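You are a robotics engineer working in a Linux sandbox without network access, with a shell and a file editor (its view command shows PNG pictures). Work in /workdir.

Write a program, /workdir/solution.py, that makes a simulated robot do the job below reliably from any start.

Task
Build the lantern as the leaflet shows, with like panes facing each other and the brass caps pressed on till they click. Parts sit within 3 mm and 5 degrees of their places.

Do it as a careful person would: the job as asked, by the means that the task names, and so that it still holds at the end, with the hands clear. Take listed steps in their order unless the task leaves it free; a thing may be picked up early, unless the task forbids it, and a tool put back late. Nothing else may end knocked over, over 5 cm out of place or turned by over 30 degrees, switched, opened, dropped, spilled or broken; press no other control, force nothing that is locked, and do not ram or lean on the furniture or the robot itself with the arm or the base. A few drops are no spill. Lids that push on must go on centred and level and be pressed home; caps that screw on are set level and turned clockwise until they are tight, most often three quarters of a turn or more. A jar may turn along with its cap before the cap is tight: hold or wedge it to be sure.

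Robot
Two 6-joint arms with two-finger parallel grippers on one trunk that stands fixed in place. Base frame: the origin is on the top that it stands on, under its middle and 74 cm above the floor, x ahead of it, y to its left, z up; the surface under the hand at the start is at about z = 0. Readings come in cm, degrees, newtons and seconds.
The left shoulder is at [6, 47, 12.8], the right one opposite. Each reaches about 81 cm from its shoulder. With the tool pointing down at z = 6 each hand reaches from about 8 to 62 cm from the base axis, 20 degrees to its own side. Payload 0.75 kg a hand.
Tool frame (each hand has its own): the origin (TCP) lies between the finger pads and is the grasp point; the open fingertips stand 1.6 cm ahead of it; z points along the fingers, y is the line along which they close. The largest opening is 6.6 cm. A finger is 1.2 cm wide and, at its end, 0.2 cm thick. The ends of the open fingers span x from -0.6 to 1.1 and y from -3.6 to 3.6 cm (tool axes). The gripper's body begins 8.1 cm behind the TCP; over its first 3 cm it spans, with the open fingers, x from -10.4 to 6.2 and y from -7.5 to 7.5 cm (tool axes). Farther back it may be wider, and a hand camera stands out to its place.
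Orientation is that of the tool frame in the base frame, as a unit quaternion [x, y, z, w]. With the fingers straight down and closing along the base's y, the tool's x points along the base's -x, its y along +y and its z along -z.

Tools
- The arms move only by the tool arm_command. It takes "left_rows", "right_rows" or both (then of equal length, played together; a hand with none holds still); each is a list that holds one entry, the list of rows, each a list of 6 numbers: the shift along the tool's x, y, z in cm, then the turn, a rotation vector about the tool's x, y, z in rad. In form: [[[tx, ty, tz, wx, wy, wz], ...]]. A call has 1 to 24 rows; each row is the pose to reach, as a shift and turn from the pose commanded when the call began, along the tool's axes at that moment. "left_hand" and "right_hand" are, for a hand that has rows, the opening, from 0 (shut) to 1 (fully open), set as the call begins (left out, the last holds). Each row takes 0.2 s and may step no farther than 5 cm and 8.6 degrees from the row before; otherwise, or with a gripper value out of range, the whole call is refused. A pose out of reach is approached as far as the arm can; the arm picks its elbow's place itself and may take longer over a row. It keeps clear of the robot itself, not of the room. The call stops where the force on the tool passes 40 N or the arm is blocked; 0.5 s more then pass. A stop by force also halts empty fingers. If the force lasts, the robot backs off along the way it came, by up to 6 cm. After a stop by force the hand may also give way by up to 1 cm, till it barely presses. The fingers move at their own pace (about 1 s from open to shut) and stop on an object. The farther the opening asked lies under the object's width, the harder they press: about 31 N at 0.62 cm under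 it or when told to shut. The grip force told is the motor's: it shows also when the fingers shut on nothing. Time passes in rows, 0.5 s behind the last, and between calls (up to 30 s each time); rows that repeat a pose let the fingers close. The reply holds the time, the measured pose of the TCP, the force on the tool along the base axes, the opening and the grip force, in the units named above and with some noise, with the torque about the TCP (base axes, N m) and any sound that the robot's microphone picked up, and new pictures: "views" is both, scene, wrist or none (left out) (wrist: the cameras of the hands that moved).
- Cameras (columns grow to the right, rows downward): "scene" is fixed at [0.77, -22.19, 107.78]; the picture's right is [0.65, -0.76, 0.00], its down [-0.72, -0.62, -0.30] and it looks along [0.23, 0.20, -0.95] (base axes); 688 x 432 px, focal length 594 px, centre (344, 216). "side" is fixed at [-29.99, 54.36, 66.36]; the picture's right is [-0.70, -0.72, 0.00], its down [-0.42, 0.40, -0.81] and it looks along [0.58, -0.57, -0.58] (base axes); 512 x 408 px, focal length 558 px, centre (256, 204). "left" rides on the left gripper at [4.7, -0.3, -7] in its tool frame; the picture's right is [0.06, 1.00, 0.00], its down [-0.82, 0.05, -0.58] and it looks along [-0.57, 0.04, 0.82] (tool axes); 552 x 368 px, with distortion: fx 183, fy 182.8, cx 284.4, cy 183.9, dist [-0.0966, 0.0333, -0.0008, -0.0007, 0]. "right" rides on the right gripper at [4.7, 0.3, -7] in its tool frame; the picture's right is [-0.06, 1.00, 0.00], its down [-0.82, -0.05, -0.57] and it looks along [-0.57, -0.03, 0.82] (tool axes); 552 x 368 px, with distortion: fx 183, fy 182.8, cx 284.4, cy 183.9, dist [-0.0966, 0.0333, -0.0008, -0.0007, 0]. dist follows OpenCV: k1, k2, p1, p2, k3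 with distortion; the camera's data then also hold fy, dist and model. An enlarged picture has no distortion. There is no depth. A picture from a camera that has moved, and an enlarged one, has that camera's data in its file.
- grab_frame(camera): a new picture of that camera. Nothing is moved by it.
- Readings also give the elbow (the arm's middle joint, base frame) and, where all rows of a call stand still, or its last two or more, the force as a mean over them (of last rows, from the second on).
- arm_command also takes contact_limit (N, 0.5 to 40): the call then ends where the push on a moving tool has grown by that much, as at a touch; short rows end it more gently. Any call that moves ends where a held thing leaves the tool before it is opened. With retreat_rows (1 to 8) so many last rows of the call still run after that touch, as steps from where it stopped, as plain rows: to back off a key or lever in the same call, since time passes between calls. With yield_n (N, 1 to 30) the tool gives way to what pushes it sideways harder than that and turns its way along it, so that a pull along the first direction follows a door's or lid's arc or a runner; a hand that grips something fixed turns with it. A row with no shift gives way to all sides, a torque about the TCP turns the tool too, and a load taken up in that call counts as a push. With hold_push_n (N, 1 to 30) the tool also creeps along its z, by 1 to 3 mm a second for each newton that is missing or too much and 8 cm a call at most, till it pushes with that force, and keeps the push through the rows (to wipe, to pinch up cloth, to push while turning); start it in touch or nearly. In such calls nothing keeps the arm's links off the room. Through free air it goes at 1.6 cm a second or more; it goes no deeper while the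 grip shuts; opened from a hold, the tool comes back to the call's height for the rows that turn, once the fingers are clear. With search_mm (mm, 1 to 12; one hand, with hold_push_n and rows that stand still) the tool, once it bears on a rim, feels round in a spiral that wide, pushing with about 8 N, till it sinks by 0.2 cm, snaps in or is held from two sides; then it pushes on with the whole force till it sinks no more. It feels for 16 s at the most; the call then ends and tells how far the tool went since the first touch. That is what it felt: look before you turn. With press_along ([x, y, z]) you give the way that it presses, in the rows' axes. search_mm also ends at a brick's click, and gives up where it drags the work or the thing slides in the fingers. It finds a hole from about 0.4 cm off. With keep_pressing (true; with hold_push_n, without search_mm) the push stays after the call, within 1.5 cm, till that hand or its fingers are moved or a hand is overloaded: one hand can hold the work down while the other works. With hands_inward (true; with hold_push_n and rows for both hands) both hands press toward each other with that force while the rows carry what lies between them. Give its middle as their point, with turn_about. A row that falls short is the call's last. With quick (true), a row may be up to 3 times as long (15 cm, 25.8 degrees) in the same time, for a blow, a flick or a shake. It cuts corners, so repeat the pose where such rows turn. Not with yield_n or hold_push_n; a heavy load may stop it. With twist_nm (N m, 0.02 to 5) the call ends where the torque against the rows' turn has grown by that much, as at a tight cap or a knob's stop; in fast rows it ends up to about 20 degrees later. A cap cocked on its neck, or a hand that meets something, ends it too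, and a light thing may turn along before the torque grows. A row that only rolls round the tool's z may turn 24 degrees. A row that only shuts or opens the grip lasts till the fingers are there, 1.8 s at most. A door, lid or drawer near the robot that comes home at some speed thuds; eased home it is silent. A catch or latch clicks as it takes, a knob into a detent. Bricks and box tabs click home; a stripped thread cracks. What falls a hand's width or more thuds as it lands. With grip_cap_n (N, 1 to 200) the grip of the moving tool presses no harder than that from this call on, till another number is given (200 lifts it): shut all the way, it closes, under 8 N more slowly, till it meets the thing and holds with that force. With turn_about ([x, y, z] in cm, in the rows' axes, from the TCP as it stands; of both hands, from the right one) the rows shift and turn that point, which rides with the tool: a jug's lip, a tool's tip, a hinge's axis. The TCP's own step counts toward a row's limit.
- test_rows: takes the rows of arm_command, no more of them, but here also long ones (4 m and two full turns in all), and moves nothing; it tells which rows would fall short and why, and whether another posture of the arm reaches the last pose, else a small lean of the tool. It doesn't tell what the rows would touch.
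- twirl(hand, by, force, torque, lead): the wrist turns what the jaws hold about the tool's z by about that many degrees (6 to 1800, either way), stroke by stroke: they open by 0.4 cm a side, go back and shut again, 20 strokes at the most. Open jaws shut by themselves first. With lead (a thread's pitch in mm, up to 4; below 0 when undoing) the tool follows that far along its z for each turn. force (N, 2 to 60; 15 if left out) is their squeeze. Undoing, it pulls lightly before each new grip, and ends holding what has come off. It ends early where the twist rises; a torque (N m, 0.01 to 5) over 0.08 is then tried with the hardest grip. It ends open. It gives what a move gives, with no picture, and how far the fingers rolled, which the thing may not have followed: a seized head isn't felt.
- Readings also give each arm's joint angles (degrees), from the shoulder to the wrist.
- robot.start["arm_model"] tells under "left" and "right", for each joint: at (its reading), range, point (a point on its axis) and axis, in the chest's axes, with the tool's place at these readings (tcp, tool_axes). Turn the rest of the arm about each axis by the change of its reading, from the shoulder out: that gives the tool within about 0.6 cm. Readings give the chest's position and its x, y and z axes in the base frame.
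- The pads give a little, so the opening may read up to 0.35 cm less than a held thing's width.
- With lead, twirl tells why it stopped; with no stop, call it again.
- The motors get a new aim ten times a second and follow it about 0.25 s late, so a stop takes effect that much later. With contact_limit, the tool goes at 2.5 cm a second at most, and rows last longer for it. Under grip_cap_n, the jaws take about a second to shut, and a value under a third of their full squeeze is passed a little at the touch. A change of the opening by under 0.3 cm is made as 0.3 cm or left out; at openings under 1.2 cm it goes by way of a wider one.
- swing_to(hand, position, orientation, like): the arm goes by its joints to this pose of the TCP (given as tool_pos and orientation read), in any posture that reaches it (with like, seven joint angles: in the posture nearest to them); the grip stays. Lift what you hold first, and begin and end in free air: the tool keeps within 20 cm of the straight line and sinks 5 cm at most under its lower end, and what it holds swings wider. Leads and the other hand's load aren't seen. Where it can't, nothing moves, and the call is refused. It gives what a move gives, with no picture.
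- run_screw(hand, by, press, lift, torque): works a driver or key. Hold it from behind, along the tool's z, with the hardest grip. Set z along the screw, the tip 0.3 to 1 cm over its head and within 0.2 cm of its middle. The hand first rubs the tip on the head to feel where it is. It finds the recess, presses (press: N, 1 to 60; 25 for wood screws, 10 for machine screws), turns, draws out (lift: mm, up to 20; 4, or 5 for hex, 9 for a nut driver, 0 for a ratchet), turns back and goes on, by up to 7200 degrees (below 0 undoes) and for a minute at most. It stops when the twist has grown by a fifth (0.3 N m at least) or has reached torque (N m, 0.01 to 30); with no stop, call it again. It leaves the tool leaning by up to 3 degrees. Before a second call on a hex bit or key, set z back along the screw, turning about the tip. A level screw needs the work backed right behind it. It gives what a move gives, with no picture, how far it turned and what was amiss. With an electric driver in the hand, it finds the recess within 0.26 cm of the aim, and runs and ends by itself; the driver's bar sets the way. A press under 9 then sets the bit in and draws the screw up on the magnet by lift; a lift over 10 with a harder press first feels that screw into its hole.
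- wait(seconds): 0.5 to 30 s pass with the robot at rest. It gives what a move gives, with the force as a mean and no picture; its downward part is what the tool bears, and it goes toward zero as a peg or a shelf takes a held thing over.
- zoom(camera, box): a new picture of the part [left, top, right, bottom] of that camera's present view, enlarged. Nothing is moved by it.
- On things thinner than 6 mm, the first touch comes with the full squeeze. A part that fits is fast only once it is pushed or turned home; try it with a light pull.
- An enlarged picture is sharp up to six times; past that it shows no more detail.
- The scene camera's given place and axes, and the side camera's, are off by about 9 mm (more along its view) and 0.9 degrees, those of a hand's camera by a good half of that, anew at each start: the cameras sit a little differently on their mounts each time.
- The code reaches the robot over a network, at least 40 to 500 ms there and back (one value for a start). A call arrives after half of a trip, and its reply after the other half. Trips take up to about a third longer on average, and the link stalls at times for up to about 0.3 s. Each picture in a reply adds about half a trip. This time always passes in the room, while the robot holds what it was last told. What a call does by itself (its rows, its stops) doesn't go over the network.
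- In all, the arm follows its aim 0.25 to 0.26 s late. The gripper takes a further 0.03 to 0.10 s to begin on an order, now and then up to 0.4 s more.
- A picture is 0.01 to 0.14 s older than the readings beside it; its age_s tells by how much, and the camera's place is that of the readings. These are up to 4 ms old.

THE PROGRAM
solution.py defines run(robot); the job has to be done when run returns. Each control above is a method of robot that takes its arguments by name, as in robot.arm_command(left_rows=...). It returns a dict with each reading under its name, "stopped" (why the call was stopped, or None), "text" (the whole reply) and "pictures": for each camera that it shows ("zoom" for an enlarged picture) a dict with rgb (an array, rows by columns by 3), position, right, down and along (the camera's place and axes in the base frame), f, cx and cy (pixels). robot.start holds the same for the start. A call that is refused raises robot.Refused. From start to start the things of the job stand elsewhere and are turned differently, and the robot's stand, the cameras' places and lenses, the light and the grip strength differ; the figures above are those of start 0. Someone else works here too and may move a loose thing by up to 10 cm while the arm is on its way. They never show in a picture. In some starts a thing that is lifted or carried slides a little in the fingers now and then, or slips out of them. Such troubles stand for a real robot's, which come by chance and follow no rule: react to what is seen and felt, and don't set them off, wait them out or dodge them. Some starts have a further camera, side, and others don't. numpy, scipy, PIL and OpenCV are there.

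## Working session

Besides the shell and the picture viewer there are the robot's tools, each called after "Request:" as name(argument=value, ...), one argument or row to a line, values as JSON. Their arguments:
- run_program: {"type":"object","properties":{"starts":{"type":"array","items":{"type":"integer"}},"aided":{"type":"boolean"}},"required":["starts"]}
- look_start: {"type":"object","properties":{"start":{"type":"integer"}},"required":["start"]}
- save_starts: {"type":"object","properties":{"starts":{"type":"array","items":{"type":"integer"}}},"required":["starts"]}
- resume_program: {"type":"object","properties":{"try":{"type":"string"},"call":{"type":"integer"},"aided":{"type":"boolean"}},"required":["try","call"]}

Start 0 reads:
clock: 0.0
left_tool_pos: [33.25, 12.21, 23.45]
left_orientation: [0.0, 1.0, 0.005, -0.005]
left_wrist_force: [0.6, 0.1, 0.2]
left_torque: [-0.01, -0.05, -0.01]
left_width: 6.59
left_grip_force: 0.0
left_joint angles: [51.9, 17.6, 0.0, 65.1, 0.1, 98.2, 51.9]
left_elbow: [15.12, 35.39, 39.62]
right_tool_pos: [31.02, -17.22, 25.76]
right_orientation: [-0.001, 1.0, -0.004, -0.003]
right_wrist_force: [-0.5, 0.1, -0.6]
right_torque: [-0.01, 0.04, -0.01]
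right_width: 6.59
right_grip_force: 0.0
right_joint angles: [50.0, 6.5, 0.0, 76.2, 0.0, 97.9, 49.8]
right_elbow: [11.99, -39.81, 41.89]
chest position: [-0.02, -0.02, 12.79]
chest axes: [[1.0, 0.0004, 0.0], [-0.0004, 1.0, 0.0], [0.0, 0.0, 1.0]]
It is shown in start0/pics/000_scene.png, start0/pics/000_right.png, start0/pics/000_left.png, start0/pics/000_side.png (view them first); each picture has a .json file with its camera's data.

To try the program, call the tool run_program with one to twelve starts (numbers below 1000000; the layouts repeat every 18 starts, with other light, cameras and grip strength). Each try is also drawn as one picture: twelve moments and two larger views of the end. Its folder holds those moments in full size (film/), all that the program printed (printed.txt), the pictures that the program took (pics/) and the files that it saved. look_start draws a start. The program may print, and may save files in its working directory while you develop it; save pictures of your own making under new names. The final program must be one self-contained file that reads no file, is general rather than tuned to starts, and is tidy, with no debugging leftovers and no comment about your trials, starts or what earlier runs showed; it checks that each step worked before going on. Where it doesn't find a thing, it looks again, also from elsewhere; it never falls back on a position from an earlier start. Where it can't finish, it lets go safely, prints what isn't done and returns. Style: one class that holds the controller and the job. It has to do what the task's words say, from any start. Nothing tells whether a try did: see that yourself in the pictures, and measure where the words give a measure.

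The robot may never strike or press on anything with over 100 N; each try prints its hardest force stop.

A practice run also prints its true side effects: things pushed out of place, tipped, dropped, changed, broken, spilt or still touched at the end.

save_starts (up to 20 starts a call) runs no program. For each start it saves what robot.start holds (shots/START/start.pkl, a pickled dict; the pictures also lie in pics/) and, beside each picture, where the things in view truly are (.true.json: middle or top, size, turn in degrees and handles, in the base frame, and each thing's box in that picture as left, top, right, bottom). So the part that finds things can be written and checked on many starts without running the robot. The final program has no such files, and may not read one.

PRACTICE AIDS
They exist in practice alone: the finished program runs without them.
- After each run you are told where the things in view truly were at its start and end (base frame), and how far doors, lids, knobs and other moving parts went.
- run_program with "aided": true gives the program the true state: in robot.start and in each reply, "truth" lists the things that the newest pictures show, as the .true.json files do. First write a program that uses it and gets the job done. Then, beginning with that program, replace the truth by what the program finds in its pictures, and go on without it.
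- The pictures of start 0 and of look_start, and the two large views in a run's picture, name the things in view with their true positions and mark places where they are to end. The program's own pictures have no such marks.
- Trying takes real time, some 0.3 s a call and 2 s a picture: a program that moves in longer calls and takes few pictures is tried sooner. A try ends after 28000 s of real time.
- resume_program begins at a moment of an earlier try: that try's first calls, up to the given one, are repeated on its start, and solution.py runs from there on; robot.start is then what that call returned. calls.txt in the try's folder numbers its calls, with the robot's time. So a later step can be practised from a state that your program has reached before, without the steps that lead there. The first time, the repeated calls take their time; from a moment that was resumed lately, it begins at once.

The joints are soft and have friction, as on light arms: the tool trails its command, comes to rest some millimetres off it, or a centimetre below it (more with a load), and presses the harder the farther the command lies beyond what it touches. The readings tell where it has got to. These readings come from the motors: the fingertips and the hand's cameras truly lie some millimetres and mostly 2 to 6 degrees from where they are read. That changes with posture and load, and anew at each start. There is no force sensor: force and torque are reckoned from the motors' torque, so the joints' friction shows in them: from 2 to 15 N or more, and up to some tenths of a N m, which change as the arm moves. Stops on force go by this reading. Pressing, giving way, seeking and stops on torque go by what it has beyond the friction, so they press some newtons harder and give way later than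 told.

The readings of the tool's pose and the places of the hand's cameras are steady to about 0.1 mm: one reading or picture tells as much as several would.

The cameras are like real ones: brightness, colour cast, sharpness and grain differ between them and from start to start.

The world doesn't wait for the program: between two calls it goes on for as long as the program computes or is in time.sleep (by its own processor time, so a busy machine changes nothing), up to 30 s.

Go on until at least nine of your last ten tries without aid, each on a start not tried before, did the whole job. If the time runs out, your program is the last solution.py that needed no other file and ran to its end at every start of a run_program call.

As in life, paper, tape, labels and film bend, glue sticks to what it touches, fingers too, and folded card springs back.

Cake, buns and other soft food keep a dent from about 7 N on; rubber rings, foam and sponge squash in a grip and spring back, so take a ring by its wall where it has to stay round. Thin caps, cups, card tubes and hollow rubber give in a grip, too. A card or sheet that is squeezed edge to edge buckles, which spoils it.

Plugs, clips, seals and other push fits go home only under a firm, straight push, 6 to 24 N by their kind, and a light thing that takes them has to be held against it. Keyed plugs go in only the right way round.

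```bash
cd /workdir; ls -laR . | head -50; cat start0/pics/*.json; nproc; free -g; python3 -c "import cv2, scipy, numpy; print(cv2.__version__, scipy.__version__, numpy.__version__)"
```

```text
.:
total 16
drwxr-xr-x  4 agent agent 4096 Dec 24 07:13 .
drwxr-xr-x 22 root  root  4096 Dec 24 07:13 ..
drwxr-xr-x  2 agent agent 4096 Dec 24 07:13 pics
drwxr-xr-x  3 agent agent 4096 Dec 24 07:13 start0

./pics:
total 8
drwxr-xr-x 2 agent agent 4096 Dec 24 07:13 .
drwxr-xr-x 4 agent agent 4096 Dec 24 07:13 ..

./start0:
total 12
drwxr-xr-x 3 agent agent 4096 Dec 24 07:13 .
drwxr-xr-x 4 agent agent 4096 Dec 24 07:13 ..
drwxr-xr-x 2 agent agent 4096 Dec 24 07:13 pics

./start0/pics:
total 1448
drwxr-xr-x 2 agent agent   4096 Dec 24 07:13 .
drwxr-xr-x 3 agent agent   4096 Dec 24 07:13 ..
-rw-r--r-- 1 agent agent    273 Jan  1  1970 000_left.json
-rw-r--r-- 1 agent agent 334447 Jan  1  1970 000_left.png
-rw-r--r-- 1 agent agent    276 Jan  1  1970 000_right.json
-rw-r--r-- 1 agent agent 271627 Jan  1  1970 000_right.png
-rw-r--r-- 1 agent agent    195 Jan  1  1970 000_scene.json
-rw-r--r-- 1 agent agent 507430 Jan  1  1970 000_scene.png
-rw-r--r-- 1 agent agent    197 Jan  1  1970 000_side.json
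-rw-r--r-- 1 agent agent 336828 Jan  1  1970 000_side.png
{"position": [28.65, 11.83, 30.57], "right": [-0.0592, 0.9982, 0.012], "down": [0.8221, 0.042, 0.5678], "along": [0.5662, 0.0435, -0.8231], "f": 183.0, "cx": 284.4, "cy": 183.9, "fy": 182.8, "dist": [-0.0966, 0.0333, -0.0008, -0.0007, 0], "model": "radial", "age_s": 0.051}{"position": [26.28, -16.93, 32.82], "right": [0.0587, 0.9982, -0.0082], "down": [0.82, -0.0435, 0.5707], "along": [0.5693, -0.0403, -0.8211], "f": 183.0, "cx": 284.4, "cy": 183.9, "fy": 182.8, "dist": [-0.0966, 0.0333, -0.0008, -0.0007, 0], "model": "radial", "age_s": 0.032}{"position": [0.77, -22.19, 107.78], "right": [0.6532, -0.7572, 0.0], "down": [-0.7215, -0.6225, -0.3033], "along": [0.2296, 0.1981, -0.9529], "f": 593.5, "cx": 344.0, "cy": 216.0, "age_s": 0.03}{"position": [-29.99, 54.36, 66.36], "right": [-0.6958, -0.7182, 0.0], "down": [-0.4179, 0.4049, -0.8133], "along": [0.5841, -0.5659, -0.5819], "f": 558.5, "cx": 256.0, "cy": 204.0, "age_s": 0.048}2
               total        used        free      shared  buff/cache   available
Mem:               3           0           3           0           0           3
Swap:              0           0           0
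4.12.0 1.16.1 2.3.5
```

View /workdir/start0/pics/000_scene.png

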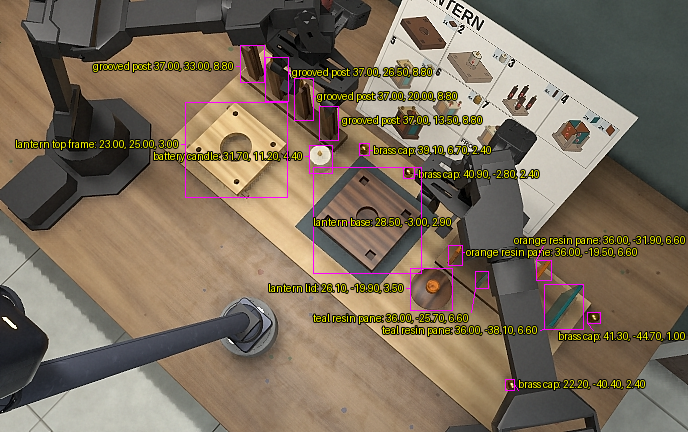

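View /workdir/start0/pics/000_side.png

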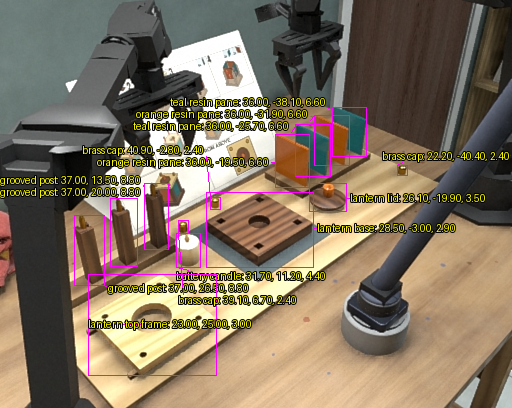

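View /workdir/start0/pics/000_left.png

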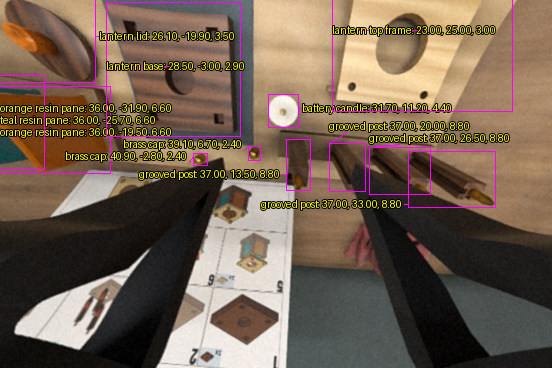

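View /workdir/start0/pics/000_right.png

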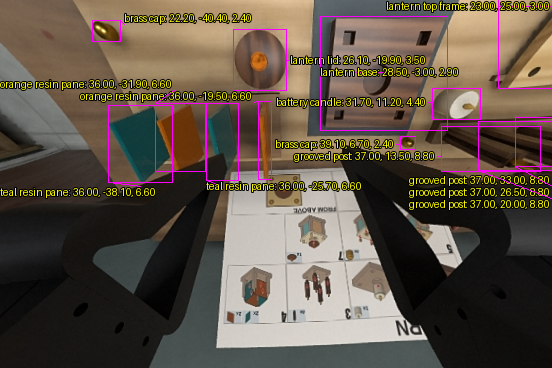

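Request:
save_starts(
  starts=[0,1,2,3,4,5,6,7,8,9,10,11,12,13,14,15,16,17],
)

```text
shots/0: start.pkl, pics/000_scene.true.json, pics/000_right.true.json, pics/000_left.true.json, pics/000_side.true.json
shots/1: start.pkl, pics/000_scene.true.json, pics/000_right.true.json, pics/000_left.true.json, pics/000_side.true.json
shots/2: start.pkl, pics/000_scene.true.json, pics/000_right.true.json, pics/000_left.true.json, pics/000_side.true.json
shots/3: start.pkl, pics/000_scene.true.json, pics/000_right.true.json, pics/000_left.true.json, pics/000_side.true.json
shots/4: start.pkl, pics/000_scene.true.json, pics/000_right.true.json, pics/000_left.true.json, pics/000_side.true.json
shots/5: start.pkl, pics/000_scene.true.json, pics/000_right.true.json, pics/000_left.true.json, pics/000_side.true.json
shots/6: start.pkl, pics/000_scene.true.json, pics/000_right.true.json, pics/000_left.true.json, pics/000_side.true.json
shots/7: start.pkl, pics/000_scene.true.json, pics/000_right.true.json, pics/000_left.true.json, pics/000_side.true.json
shots/8: start.pkl, pics/000_scene.true.json, pics/000_right.true.json, pics/000_left.true.json, pics/000_side.true.json
shots/9: start.pkl, pics/000_scene.true.json, pics/000_right.true.json, pics/000_left.true.json, pics/000_side.true.json
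shots/10: start.pkl, pics/000_scene.true.json, pics/000_right.true.json, pics/000_left.true.json, pics/000_side.true.json
shots/11: start.pkl, pics/000_scene.true.json, pics/000_right.true.json, pics/000_left.true.json, pics/000_side.true.json
shots/12: start.pkl, pics/000_scene.true.json, pics/000_right.true.json, pics/000_left.true.json, pics/000_side.true.json
shots/13: start.pkl, pics/000_scene.true.json, pics/000_right.true.json, pics/000_left.true.json, pics/000_side.true.json
shots/14: start.pkl, pics/000_scene.true.json, pics/000_right.true.json, pics/000_left.true.json, pics/000_side.true.json
shots/15: start.pkl, pics/000_scene.true.json, pics/000_right.true.json, pics/000_left.true.json, pics/000_side.true.json
shots/16: start.pkl, pics/000_scene.true.json, pics/000_right.true.json, pics/000_left.true.json, pics/000_side.true.json
shots/17: start.pkl, pics/000_scene.true.json, pics/000_right.true.json, pics/000_left.true.json, pics/000_side.true.json
```

```bash
cd /workdir; ls -R shots/0; cat shots/0/pics/000_scene.true.json; python3 -c "
import pickle
d=pickle.load(open('shots/0/start.pkl','rb'))
for k,v in d.items():
    if k=='pictures':
        for c,p in v.items(): print(c,{a:(b if a!='rgb' else b.shape) for a,b in p.items()})
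    else: print(k,repr(v))
"
```

```text
shots/0:
pics
start.pkl

shots/0/pics:
000_left.json
000_left.png
000_left.true.json
000_right.json
000_right.png
000_right.true.json
000_scene.json
000_scene.png
000_scene.true.json
000_side.json
000_side.png
000_side.true.json
{"time_s": 0.0, "things": [{"name": "battery candle", "centre": [31.7, 11.2, 4.4], "size": [4.0, 4.0, 5.9], "yaw": 170.0, "tilt": 0, "foot_top_z": [1.4, 7.3], "box": [309, 145, 332, 173]}, {"name": "grooved post", "centre": [37.0, 33.0, 8.8], "size": [2.2, 2.2, 14.4], "yaw": -90.0, "tilt": 0, "foot_top_z": [1.6, 16.0], "box": [240, 45, 264, 82]}, {"name": "grooved post", "centre": [37.0, 26.5, 8.8], "size": [2.2, 2.2, 14.4], "yaw": -90.0, "tilt": 0, "foot_top_z": [1.6, 16.0], "box": [265, 57, 288, 101]}, {"name": "grooved post", "centre": [37.0, 20.0, 8.8], "size": [2.2, 2.2, 14.4], "yaw": -90.0, "tilt": 0, "foot_top_z": [1.6, 16.0], "box": [294, 78, 313, 120]}, {"name": "grooved post", "centre": [37.0, 13.5, 8.8], "size": [2.2, 2.2, 14.4], "yaw": -90.0, "tilt": 0, "foot_top_z": [1.6, 16.0], "box": [319, 106, 338, 140]}, {"name": "orange resin pane", "centre": [36.0, -19.5, 6.6], "size": [8.7, 0.6, 10.4], "yaw": 0.0, "tilt": 0, "foot_top_z": [1.4, 11.8], "box": [448, 245, 462, 265]}, {"name": "teal resin pane", "centre": [36.0, -25.7, 6.6], "size": [8.7, 0.6, 10.4], "yaw": 0.0, "tilt": 0, "foot_top_z": [1.4, 11.8], "box": [475, 271, 488, 288]}, {"name": "orange resin pane", "centre": [36.0, -31.9, 6.6], "size": [8.7, 0.6, 10.4], "yaw": 0.0, "tilt": 0, "foot_top_z": [1.4, 11.8], "box": [536, 260, 551, 280]}, {"name": "teal resin pane", "centre": [36.0, -38.1, 6.6], "size": [8.7, 0.6, 10.4], "yaw": 0.0, "tilt": 0, "foot_top_z": [1.4, 11.8], "box": [544, 284, 583, 329]}, {"name": "lantern top frame", "centre":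 [23.0, 25.0, 3.0], "size": [13.6, 13.6, 1.4], "yaw": -90.0, "tilt": 0, "foot_top_z": [2.3, 3.7], "box": [185, 102, 287, 197]}, {"name": "lantern lid", "centre": [26.1, -19.9, 3.5], "size": [7.4, 7.4, 4.2], "yaw": -175.0, "tilt": 0, "foot_top_z": [1.4, 5.6], "box": [410, 268, 452, 310]}, {"name": "brass cap", "centre": [22.2, -40.4, 2.4], "size": [1.8, 1.8, 2.0], "yaw": -150.0, "tilt": 0, "foot_top_z": [1.4, 3.4], "box": [505, 379, 514, 390]}, {"name": "brass cap", "centre": [41.3, -44.7, 1.0], "size": [1.8, 1.8, 2.0], "yaw": 62.0, "tilt": 0, "foot_top_z": [0.0, 2.0], "box": [587, 312, 600, 323]}, {"name": "brass cap", "centre": [39.1, 6.7, 2.4], "size": [1.8, 1.8, 2.0], "yaw": 16.0, "tilt": 0, "foot_top_z": [1.4, 3.4], "box": [359, 143, 369, 155]}, {"name": "brass cap", "centre": [40.9, -2.8, 2.4], "size": [1.8, 1.8, 2.0], "yaw": 50.0, "tilt": 0, "foot_top_z": [1.4, 3.4], "box": [403, 167, 414, 178]}, {"name": "lantern base", "centre": [28.5, -3.0, 2.9], "size": [14.0, 14.0, 2.6], "yaw": -90.0, "tilt": 0, "foot_top_z": [1.6, 4.2], "box": [313, 167, 421, 273]}]}stopped None
text 'clock: 0.0\nleft_tool_pos: [33.25, 12.21, 23.45]\nleft_orientation: [0.0, 1.0, 0.005, -0.005]\nleft_wrist_force: [0.6, 0.1, 0.2]\nleft_torque: [-0.01, -0.05, -0.01]\nleft_width: 6.59\nleft_grip_force: 0.0\nleft_joint angles: [51.9, 17.6, 0.0, 65.1, 0.1, 98.2, 51.9]\nleft_elbow: [15.12, 35.39, 39.62]\nright_tool_pos: [31.02, -17.22, 25.76]\nright_orientation: [-0.001, 1.0, -0.004, -0.003]\nright_wrist_force: [-0.5, 0.1, -0.6]\nright_torque: [-0.01, 0.04, -0.01]\nright_width: 6.59\nright_grip_force: 0.0\nright_joint angles: [50.0, 6.5, 0.0, 76.2, 0.0, 97.9, 49.8]\nright_elbow: [11.99, -39.81, 41.89]\nchest position: [-0.02, -0.02, 12.79]\nchest axes: [[1.0, 0.0004, 0.0], [-0.0004, 1.0, 0.0], [0.0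, 0.0, 1.0]]'
clock 0.0
left_tool_pos [33.25, 12.21, 23.45]
left_orientation [0.0, 1.0, 0.005, -0.005]
left_wrist_force [0.6, 0.1, 0.2]
left_torque [-0.01, -0.05, -0.01]
left_width 6.59
left_grip_force 0.0
left_joint angles [51.9, 17.6, 0.0, 65.1, 0.1, 98.2, 51.9]
left_elbow [15.12, 35.39, 39.62]
right_tool_pos [31.02, -17.22, 25.76]
right_orientation [-0.001, 1.0, -0.004, -0.003]
right_wrist_force [-0.5, 0.1, -0.6]
right_torque [-0.01, 0.04, -0.01]
right_width 6.59
right_grip_force 0.0
right_joint angles [50.0, 6.5, 0.0, 76.2, 0.0, 97.9, 49.8]
right_elbow [11.99, -39.81, 41.89]
chest position [-0.02, -0.02, 12.79]
chest axes [[1.0, 0.0004, 0.0], [-0.0004, 1.0, 0.0], [0.0, 0.0, 1.0]]
scene {'position': array([  0.77, -22.19, 107.78]), 'right': array([ 0.6532, -0.7572,  0.    ]), 'down': array([-0.7215, -0.6225, -0.3033]), 'along': array([ 0.2296,  0.1981, -0.9529]), 'f': 593.5, 'cx': 344.0, 'cy': 216.0, 'age_s': 0.03, 'rgb': (432, 688, 3)}
right {'position': array([ 26.28, -16.93,  32.82]), 'right': array([ 0.0587,  0.9982, -0.0082]), 'down': array([ 0.82  , -0.0435,  0.5707]), 'along': array([ 0.5693, -0.0403, -0.8211]), 'f': 183.0, 'cx': 284.4, 'cy': 183.9, 'fy': 182.8, 'dist': array([-0.0966,  0.0333, -0.0008, -0.0007,  0.    ]), 'model': 'radial', 'age_s': 0.032, 'rgb': (368, 552, 3)}
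left {'position': array([28.65, 11.83, 30.57]), 'right': array([-0.0592,  0.9982,  0.012 ]), 'down': array([0.8221, 0.042 , 0.5678]), 'along': array([ 0.5662,  0.0435, -0.8231]), 'f': 183.0, 'cx': 284.4, 'cy': 183.9, 'fy': 182.8, 'dist': array([-0.0966,  0.0333, -0.0008, -0.0007,  0.    ]), 'model': 'radial', 'age_s': 0.051, 'rgb': (368, 552, 3)}
side {'position': array([-29.99,  54.36,  66.36]), 'right': array([-0.6958, -0.7182,  0.    ]), 'down': array([-0.4179,  0.4049, -0.8133]), 'along': array([ 0.5841, -0.5659, -0.5819]), 'f': 558.5, 'cx': 256.0, 'cy': 204.0, 'age_s': 0.048, 'rgb': (408, 512, 3)}
arm_model {'left': {'at': [51.91, 17.61, 0.0, 65.08, 0.09, 98.2, 51.88], 'range': [[-175.0, 175.0], [-104.0, 70.0], [0.0, 0.0], [2.0, 178.0], [-175.0, 175.0], [-105.0, 126.0], [-175.0, 175.0]], 'point': [[6.0, 47.0, -4.8], [6.0, 47.0, 0.0], [6.0, 47.0, 0.0], [15.1, 35.39, 26.8], [27.34, 19.78, 29.34], [33.45, 11.97, 30.62], [33.34, 12.09, 20.14]], 'axis': [[0.0, 0.0, -1.0], [0.7871, 0.6169, 0.0], [0.0, 0.0, 0.0], [0.7871, 0.6169, 0.0], [-0.6118, 0.7807, -0.1273], [0.7872, 0.6167, -0.0016], [0.0108, -0.0112, 0.9999]], 'slides': [False, False, False, False, False, False, False], 'tcp': [33.25, 12.19, 10.64], 'tool_axes': [[-1.0, -0.0001, 0.01], [0.0001, 0.9999, 0.0112], [-0.01, 0.0112, -0.9999]]}, 'right': {'at': [49.98, 6.54, 0.0, 76.16, 0.0, 97.91, 49.83], 'range': [[-175.0, 175.0], [-104.0, 70.0], [0.0, 0.0], [2.0, 178.0], [-175.0, 175.0], [-105.0, 126.0], [-175.0, 175.0]], 'point': [[6.0, -47.0, -4.8], [6.0, -47.0, 0.0], [6.0, -47.0, 0.0], [12.0, -39.85, 29.13], [24.76, -24.66, 31.67], [31.14, -17.07, 32.94], [31.07, -17.15, 22.47]], 'axis': [[0.0, 0.0, 1.0], [-0.7658, 0.6431, 0.0], [0.0, 0.0, 0.0], [-0.7658, 0.6431, 0.0], [0.6379, 0.7596, 0.1271], [-0.7658, 0.6431, 0.0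], [-0.0068, -0.0081, -0.9999]], 'slides': [False, False, False, False, False, False, False], 'tcp': [31.01, -17.23, 12.97], 'tool_axes': [[-1.0, -0.0017, 0.006], [-0.0017, 1.0, -0.008], [-0.006, -0.0081, -1.0]]}}
```

```bash
cd /workdir; mkdir -p v; cat > dump.py <<'E'
import pickle, json, glob, numpy as np, cv2
for s in range(18):
    d=pickle.load(open(f'shots/{s}/start.pkl','rb'))
    T={}
    allt=[]
    for f in glob.glob(f'shots/{s}/pics/*.true.json'):
        for t in json.load(open(f))['things']:
            key=(t['name'],tuple(t['centre']))
            T[key]=t
    print('== start',s, list(d['pictures']), d['left_tool_pos'], d['right_tool_pos'], d['chest position'], 'sh', d['arm_model']['left']['point'][1], d['arm_model']['right']['point'][1])
    for c,p in d['pictures'].items():
        print('   cam',c,np.round(p['position'],1),np.round(p['along'],2),p['f'],p['rgb'].shape[:2], p.get('dist'))
    for k in sorted(T):
        t=T[k]
        print('  ',t['name'],t['centre'],t['size'],t['yaw'],t['tilt'],t['foot_top_z'], {a:b for a,b in t.items() if a not in ('name','centre','size','yaw','tilt','foot_top_z','box')} or '')
E
python3 dump.py > v/dump.txt; head -130 v/dump.txt
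```

```text
== start 0 ['scene', 'right', 'left', 'side'] [33.25, 12.21, 23.45] [31.02, -17.22, 25.76] [-0.02, -0.02, 12.79] sh [6.0, 47.0, 0.0] [6.0, -47.0, 0.0]
   cam scene [  0.8 -22.2 107.8] [ 0.23  0.2  -0.95] 593.5 (432, 688) None
   cam right [ 26.3 -16.9  32.8] [ 0.57 -0.04 -0.82] 183.0 (368, 552) [-0.0966  0.0333 -0.0008 -0.0007  0.    ]
   cam left [28.6 11.8 30.6] [ 0.57  0.04 -0.82] 183.0 (368, 552) [-0.0966  0.0333 -0.0008 -0.0007  0.    ]
   cam side [-30.   54.4  66.4] [ 0.58 -0.57 -0.58] 558.5 (408, 512) None
   battery candle [31.7, 11.2, 4.4] [4.0, 4.0, 5.9] 170.0 0 [1.4, 7.3] 
   brass cap [22.2, -40.4, 2.4] [1.8, 1.8, 2.0] -150.0 0 [1.4, 3.4] 
   brass cap [39.1, 6.7, 2.4] [1.8, 1.8, 2.0] 16.0 0 [1.4, 3.4] 
   brass cap [40.9, -2.8, 2.4] [1.8, 1.8, 2.0] 50.0 0 [1.4, 3.4] 
   brass cap [41.3, -44.7, 1.0] [1.8, 1.8, 2.0] 62.0 0 [0.0, 2.0] 
   grooved post [37.0, 13.5, 8.8] [2.2, 2.2, 14.4] -90.0 0 [1.6, 16.0] 
   grooved post [37.0, 20.0, 8.8] [2.2, 2.2, 14.4] -90.0 0 [1.6, 16.0] 
   grooved post [37.0, 26.5, 8.8] [2.2, 2.2, 14.4] -90.0 0 [1.6, 16.0] 
   grooved post [37.0, 33.0, 8.8] [2.2, 2.2, 14.4] -90.0 0 [1.6, 16.0] 
   lantern base [28.5, -3.0, 2.9] [14.0, 14.0, 2.6] -90.0 0 [1.6, 4.2] 
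   lantern lid [26.1, -19.9, 3.5] [7.4, 7.4, 4.2] -175.0 0 [1.4, 5.6] 
   lantern top frame [23.0, 25.0, 3.0] [13.6, 13.6, 1.4] -90.0 0 [2.3, 3.7] 
   orange resin pane [36.0, -31.9, 6.6] [8.7, 0.6, 10.4] 0.0 0 [1.4, 11.8] 
   orange resin pane [36.0, -19.5, 6.6] [8.7, 0.6, 10.4] 0.0 0 [1.4, 11.8] 
   teal resin pane [36.0, -38.1, 6.6] [8.7, 0.6, 10.4] 0.0 0 [1.4, 11.8] 
   teal resin pane [36.0, -25.7, 6.6] [8.7, 0.6, 10.4] 0.0 0 [1.4, 11.8] 
== start 1 ['scene', 'right', 'left', 'side'] [33.22, 12.26, 23.47] [33.65, -11.07, 23.47] [-0.0, 0.01, 12.79] sh [6.0, 47.0, 0.0] [6.0, -47.0, 0.0]
   cam scene [  3.  -34.2 107.2] [ 0.18  0.31 -0.93] 555.0 (432, 688) None
   cam right [ 29.  -10.8  30.6] [ 0.57 -0.04 -0.82] 183.0 (368, 552) [-0.0966  0.0333 -0.0008 -0.0007  0.    ]
   cam left [28.5 12.  30.6] [ 0.57  0.04 -0.82] 183.0 (368, 552) [-0.0966  0.0333 -0.0008 -0.0007  0.    ]
   cam side [-0.2 52.  90.3] [ 0.17 -0.56 -0.81] 526.6 (408, 512) None
   battery candle [9.3, -13.3, 3.0] [4.0, 4.0, 5.9] -14.0 0 [0.0, 5.9] 
   brass cap [14.3, -4.9, 2.4] [1.8, 1.8, 2.0] -22.0 0 [1.4, 3.4] 
   brass cap [15.6, -27.4, 2.4] [1.8, 1.8, 2.0] 86.0 0 [1.4, 3.4] 
   brass cap [28.4, 7.9, 2.4] [1.8, 1.8, 2.0] 81.0 0 [1.4, 3.4] 
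   brass cap [37.4, -45.2, 1.0] [1.8, 1.8, 2.0] -5.0 0 [0.0, 2.0] 
   grooved post [37.0, 13.5, 8.8] [2.2, 2.2, 14.4] -90.0 0 [1.6, 16.0] 
   grooved post [37.0, 20.0, 8.8] [2.2, 2.2, 14.4] -90.0 0 [1.6, 16.0] 
   grooved post [37.0, 26.5, 8.8] [2.2, 2.2, 14.4] -90.0 0 [1.6, 16.0] 
   grooved post [37.0, 33.0, 8.8] [2.2, 2.2, 14.4] -90.0 0 [1.6, 16.0] 
   lantern base [28.5, -3.0, 2.9] [14.0, 14.0, 2.6] -90.0 0 [1.6, 4.2] 
   lantern lid [23.7, -19.0, 3.5] [7.4, 7.4, 4.2] 32.0 0 [1.4, 5.6] 
   lantern top frame [23.0, 25.0, 3.0] [13.6, 13.6, 1.4] -90.0 0 [2.3, 3.7] 
   orange resin pane [36.0, -31.9, 6.6] [8.7, 0.6, 10.4] 0.0 0 [1.4, 11.8] 
   orange resin pane [36.0, -19.5, 6.6] [8.7, 0.6, 10.4] 0.0 0 [1.4, 11.8] 
   teal resin pane [36.0, -38.1, 6.6] [8.7, 0.6, 10.4] 0.0 0 [1.4, 11.8] 
   teal resin pane [36.0, -25.7, 6.6] [8.7, 0.6, 10.4] 0.0 0 [1.4, 11.8] 
== start 2 ['scene', 'right', 'left', 'side'] [35.11, 5.04, 23.37] [31.27, -27.8, 31.4] [0.0, 0.0, 12.79] sh [6.0, 47.0, 0.0] [6.0, -47.0, 0.0]
   cam scene [ 53.   26.2 133.2] [-0.2  -0.23 -0.95] 593.5 (432, 688) None
   cam right [ 26.6 -27.5  38.4] [ 0.57 -0.03 -0.82] 183.0 (368, 552) [-0.0966  0.0333 -0.0008 -0.0007  0.    ]
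   cam left [30.5  4.7 30.5] [ 0.57  0.05 -0.82] 183.0 (368, 552) [-0.0966  0.0333 -0.0008 -0.0007  0.    ]
   cam side [-44.2 -97.  133.3] [ 0.43  0.54 -0.73] 560.5 (408, 512) None
   battery candle [25.6, -19.0, 4.5] [4.0, 4.0, 5.9] 174.0 4 [1.4, 7.5] 
   brass cap [14.7, -1.4, 1.0] [1.8, 1.8, 2.0] 13.0 0 [0.0, 2.0] 
   brass cap [30.1, -34.3, 2.4] [1.8, 1.8, 2.0] 71.0 0 [1.4, 3.4] 
   brass cap [43.7, -18.6, 2.4] [1.8, 1.8, 2.0] 43.0 0 [1.4, 3.4] 
   brass cap [50.9, -35.5, 1.0] [1.8, 1.8, 2.0] -23.0 0 [0.0, 2.0] 
   grooved post [42.0, 8.5, 8.8] [2.2, 2.2, 14.4] -90.0 0 [1.6, 16.0] 
   grooved post [42.0, 15.0, 8.8] [2.2, 2.2, 14.4] -90.0 0 [1.6, 16.0] 
   grooved post [42.0, 21.5, 8.8] [2.2, 2.2, 14.4] -90.0 0 [1.6, 16.0] 
   grooved post [42.0, 28.0, 8.8] [2.2, 2.2, 14.4] -90.0 0 [1.6, 16.0] 
   lantern base [33.5, -8.0, 2.9] [14.0, 14.0, 2.6] -90.0 0 [1.6, 4.2] 
   lantern lid [20.3, -38.4, 3.5] [7.4, 7.4, 4.2] 41.0 0 [1.4, 5.6] 
   lantern top frame [28.0, 20.0, 3.0] [13.6, 13.6, 1.4] -90.0 0 [2.3, 3.7] 
   orange resin pane [41.0, -36.9, 6.6] [8.7, 0.6, 10.4] 0.0 0 [1.4, 11.8] 
   orange resin pane [41.0, -24.5, 6.6] [8.7, 0.6, 10.4] 0.0 0 [1.4, 11.8] 
   teal resin pane [41.0, -43.1, 6.6] [8.7, 0.6, 10.4] 0.0 0 [1.4, 11.8] 
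   teal resin pane [41.0, -30.7, 6.6] [8.7, 0.6, 10.4] 0.0 0 [1.4, 11.8] 
== start 3 ['scene', 'right', 'left', 'side'] [39.68, 46.97, 29.55] [33.15, -32.31, 30.07] [0.0, -0.01, 12.78] sh [6.0, 47.0, 0.0] [6.0, -47.0, 0.0]
   cam scene [-14.1  16.8 112.9] [ 0.41 -0.09 -0.91] 593.5 (432, 688) None
   cam right [ 28.4 -32.   37.1] [ 0.57 -0.04 -0.82] 183.0 (368, 552) [-0.0966  0.0333 -0.0008 -0.0007  0.    ]
   cam left [35.  46.6 36.7] [ 0.57  0.04 -0.82] 183.0 (368, 552) [-0.0966  0.0333 -0.0008 -0.0007  0.    ]
   cam side [-28.3 -44.8  98.5] [ 0.53  0.33 -0.78] 494.1 (408, 512) None
   battery candle [15.1, -25.4, 3.0] [4.0, 4.0, 5.9] 6.0 0 [0.0, 5.9] 
   brass cap [21.8, -8.3, 2.4] [1.8, 1.8, 2.0] 104.0 0 [1.4, 3.4] 
   brass cap [42.9, -53.4, 0.9] [1.8, 1.8, 2.0] -2.0 89 [-0.4, 2.1] 
   brass cap [47.3, -17.1, 2.4] [1.8, 1.8, 2.0] 148.0 0 [1.4, 3.4] 
   brass cap [50.2, -33.7, 1.0] [1.8, 1.8, 2.0] -104.0 0 [0.0, 2.0] 
   grooved post [42.0, 8.5, 8.8] [2.2, 2.2, 14.4] -90.0 0 [1.6, 16.0] 
   grooved post [42.0, 15.0, 8.8] [2.2, 2.2, 14.4] -90.0 0 [1.6, 16.0] 
   grooved post [42.0, 21.5, 8.8] [2.2, 2.2, 14.4] -90.0 0 [1.6, 16.0] 
   grooved post [42.0, 28.0, 8.8] [2.2, 2.2, 14.4] -90.0 0 [1.6, 16.0] 
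   lantern base [33.5, -8.0, 2.9] [14.0, 14.0, 2.6] -90.0 0 [1.6, 4.2] 
   lantern lid [23.5, -35.4, 3.5] [7.4, 7.4, 4.2] -80.0 0 [1.4, 5.6] 
   lantern top frame [28.0, 20.0, 3.0] [13.6, 13.6, 1.4] -90.0 0 [2.3, 3.7] 
   orange resin pane [41.0, -36.9, 6.6] [8.7, 0.6, 10.4] 0.0 0 [1.4, 11.8] 
   orange resin pane [41.0, -24.5, 6.6] [8.7, 0.6, 10.4] 0.0 0 [1.4, 11.8] 
   teal resin pane [41.0, -43.1, 6.6] [8.7, 0.6, 10.4] 0.0 0 [1.4, 11.8] 
   teal resin pane [41.0, -30.7, 6.6] [8.7, 0.6, 10.4] 0.0 0 [1.4, 11.8] 
== start 4 ['scene', 'right', 'left', 'side'] [32.65, 13.91, 23.5] [33.59, -11.22, 23.5] [0.01, 0.0, 12.8] sh [6.0, 47.0, 0.0] [6.0, -47.0, 0.0]
   cam scene [ 32.4  -0.2 110.8] [-0.08 -0.04 -1.  ] 593.5 (432, 688) None
   cam right [ 28.9 -10.8  30.6] [ 0.57 -0.04 -0.82] 183.0 (368, 552) [-0.0966  0.0333 -0.0008 -0.0007  0.    ]
   cam left [27.9 13.5 30.6] [ 0.57  0.04 -0.82] 183.0 (368, 552) [-0.0966  0.0333 -0.0008 -0.0007  0.    ]
   cam side [-18.6 -49.9  87.9] [ 0.44  0.46 -0.77] 483.4 (408, 512) None
   battery candle [28.6, 13.2, 4.4] [4.0, 4.0, 5.9] 110.0 0 [1.4, 7.3] 
   brass cap [12.6, -27.1, 1.0] [1.8, 1.8, 2.0] -61.0 0 [0.0, 2.0] 
   brass cap [26.7, -40.1, 2.4] [1.8, 1.8, 2.0] 89.0 0 [1.4, 3.4] 
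   brass cap [39.8, -3.5, 2.4] [1.8, 1.8, 2.0] -162.0 0 [1.4, 3.4] 
   brass cap [44.5, -41.8, 1.0] [1.8, 1.8, 2.0] 26.0 0 [0.0, 2.0] 
   grooved post [37.0, 13.5, 8.8] [2.2, 2.2, 14.4] -90.0 0 [1.6, 16.0] 
   grooved post [37.0, 20.0, 8.8] [2.2, 2.2, 14.4] -90.0 0 [1.6, 16.0] 
   grooved post [37.0, 26.5, 8.8] [2.2, 2.2, 14.4] -90.0 0 [1.6, 16.0] 
   grooved post [37.0, 33.0, 8.8] [2.2, 2.2, 14.4] -90.0 0 [1.6, 16.0] 
   lantern base [28.5, -3.0, 2.9] [14.0, 14.0, 2.6] -90.0 0 [1.6, 4.2] 
   lantern lid [19.4, -29.5, 3.5] [7.4, 7.4, 4.2] -6.0 0 [1.4, 5.6] 
   lantern top frame [23.0, 25.0, 3.0] [13.6, 13.6, 1.4] -90.0 0 [2.3, 3.7] 
   orange resin pane [36.0, -31.9, 6.6] [8.7, 0.6, 10.4] 0.0 0 [1.4, 11.8] 
   orange resin pane [36.0, -19.5, 6.6] [8.7, 0.6, 10.4] 0.0 0 [1.4, 11.8] 
   teal resin pane [36.0, -38.1, 6.6] [8.7, 0.6, 10.4] 0.0 0 [1.4, 11.8] 
   teal resin pane [36.0, -25.7, 6.6] [8.7, 0.6, 10.4] 0.0 0 [1.4, 11.8] 
== start 5 ['scene', 'right', 'left', 'side'] [33.29, 12.18, 23.47] [31.81, -15.55, 23.56] [-0.01, 0.01, 12.82] sh [6.0, 47.0, 0.0] [6.0, -47.0, 0.0]
   cam scene [-16.1 -30.3 134.2] [ 0.29  0.21 -0.93] 593.5 (432, 688) None
   cam right [ 27.1 -15.3  30.6] [ 0.57 -0.04 -0.82] 183.0 (368, 552) [-0.0966  0.0333 -0.0008 -0.0007  0.    ]
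   cam left [28.7 11.8 30.6] [ 0.57  0.04 -0.82] 183.0 (368, 552) [-0.0966  0.0333 -0.0008 -0.0007  0.    ]
   cam side [-30.6  51.6  69.3] [ 0.54 -0.6  -0.6 ] 506.1 (408, 512) None
   battery candle [8.0, -6.5, 2.0] [4.0, 4.0, 5.9] -95.0 90 [-0.4, 4.3] 
   brass cap [18.2, -5.8, 2.5] [1.8, 1.8, 2.0] -21.0 8 [1.4, 3.6] 
   brass cap [23.2, -26.8, 2.4] [1.8, 1.8, 2.0] 150.0 0 [1.4, 3.4] 
   brass cap [29.5, 11.5, 2.4] [1.8, 1.8, 2.0] -91.0 0 [1.4, 3.4] 
   brass cap [39.0, 4.0, 2.4] [1.8, 1.8, 2.0] -52.0 0 [1.4, 3.4] 
   grooved post [37.0, 13.5, 8.8] [2.2, 2.2, 14.4] -90.0 0 [1.6, 16.0] 
   grooved post [37.0, 20.0, 8.8] [2.2, 2.2, 14.4] -90.0 0 [1.6, 16.0] 
   grooved post [37.0, 26.5, 8.8] [2.2, 2.2, 14.4] -90.0 0 [1.6, 16.0] 
   grooved post [37.0, 33.0, 8.8] [2.2, 2.2, 14.4] -90.0 0 [1.6, 16.0] 
   lantern base [28.5, -3.0, 2.9] [14.0, 14.0, 2.6] -90.0 0 [1.6, 4.2] 
   lantern lid [12.0, -26.9, 2.9] [7.4, 7.4, 4.2] -174.0 20 [-0.4, 6.2] 
   lantern top frame [23.0, 25.0, 3.0] [13.6, 13.6, 1.4] -90.0 0 [2.3, 3.7] 
   orange resin pane [36.0, -31.9, 6.6] [8.7, 0.6, 10.4] 0.0 0 [1.4, 11.8] 
   orange resin pane [36.0, -19.5, 6.6] [8.7, 0.6, 10.4] 0.0 0 [1.4, 11.8] 
   teal resin pane [36.0, -38.1, 6.6] [8.7, 0.6, 10.4] 0.0 0 [1.4, 11.8] 
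   teal resin pane [36.0, -25.7, 6.6] [8.7, 0.6, 10.4] 0.0 0 [1.4, 11.8] 
== start 6 ['scene', 'right', 'left', 'side'] [27.75, 8.54, 27.76] [27.27, -9.84, 28.22] [-0.01, 0.01, 12.8] sh [6.0, 47.0, 0.0] [6.0, -47.0, 0.0]
   cam scene [ 46.4 -55.5  88.1] [-0.18  0.49 -0.86] 424.1 (432, 688) None
   cam right [22.6 -9.4 35.3] [ 0.57 -0.04 -0.82] 183.0 (368, 552) [-0.0966  0.0333 -0.0008 -0.0007  0.    ]
   cam left [23.   8.2 34.9] [ 0.57  0.04 -0.82] 183.0 (368, 552) [-0.0966  0.0333 -0.0008 -0.0007  0.    ]
```

```bash
cd /workdir; python3 -c "
import pickle, numpy as np, cv2
for g in range(3):
    ims=[]
    for s in range(g*6,g*6+6):
        d=pickle.load(open(f'shots/{s}/start.pkl','rb'))
        im=d['pictures']['scene']['rgb'][:,:,::-1].copy()
        cv2.putText(im,str(s),(10,30),0,1,(0,0,255),2)
        c=np.zeros((480,720,3),np.uint8); h,w=im.shape[:2]; c[:min(h,480),:min(w,720)]=im[:480,:720]
        ims.append(c)
    cv2.imwrite(f'v/scenes{g}.png',np.vstack([np.hstack(ims[i:i+2]) for i in (0,2,4)]))
"
```

```text
(no output)
```

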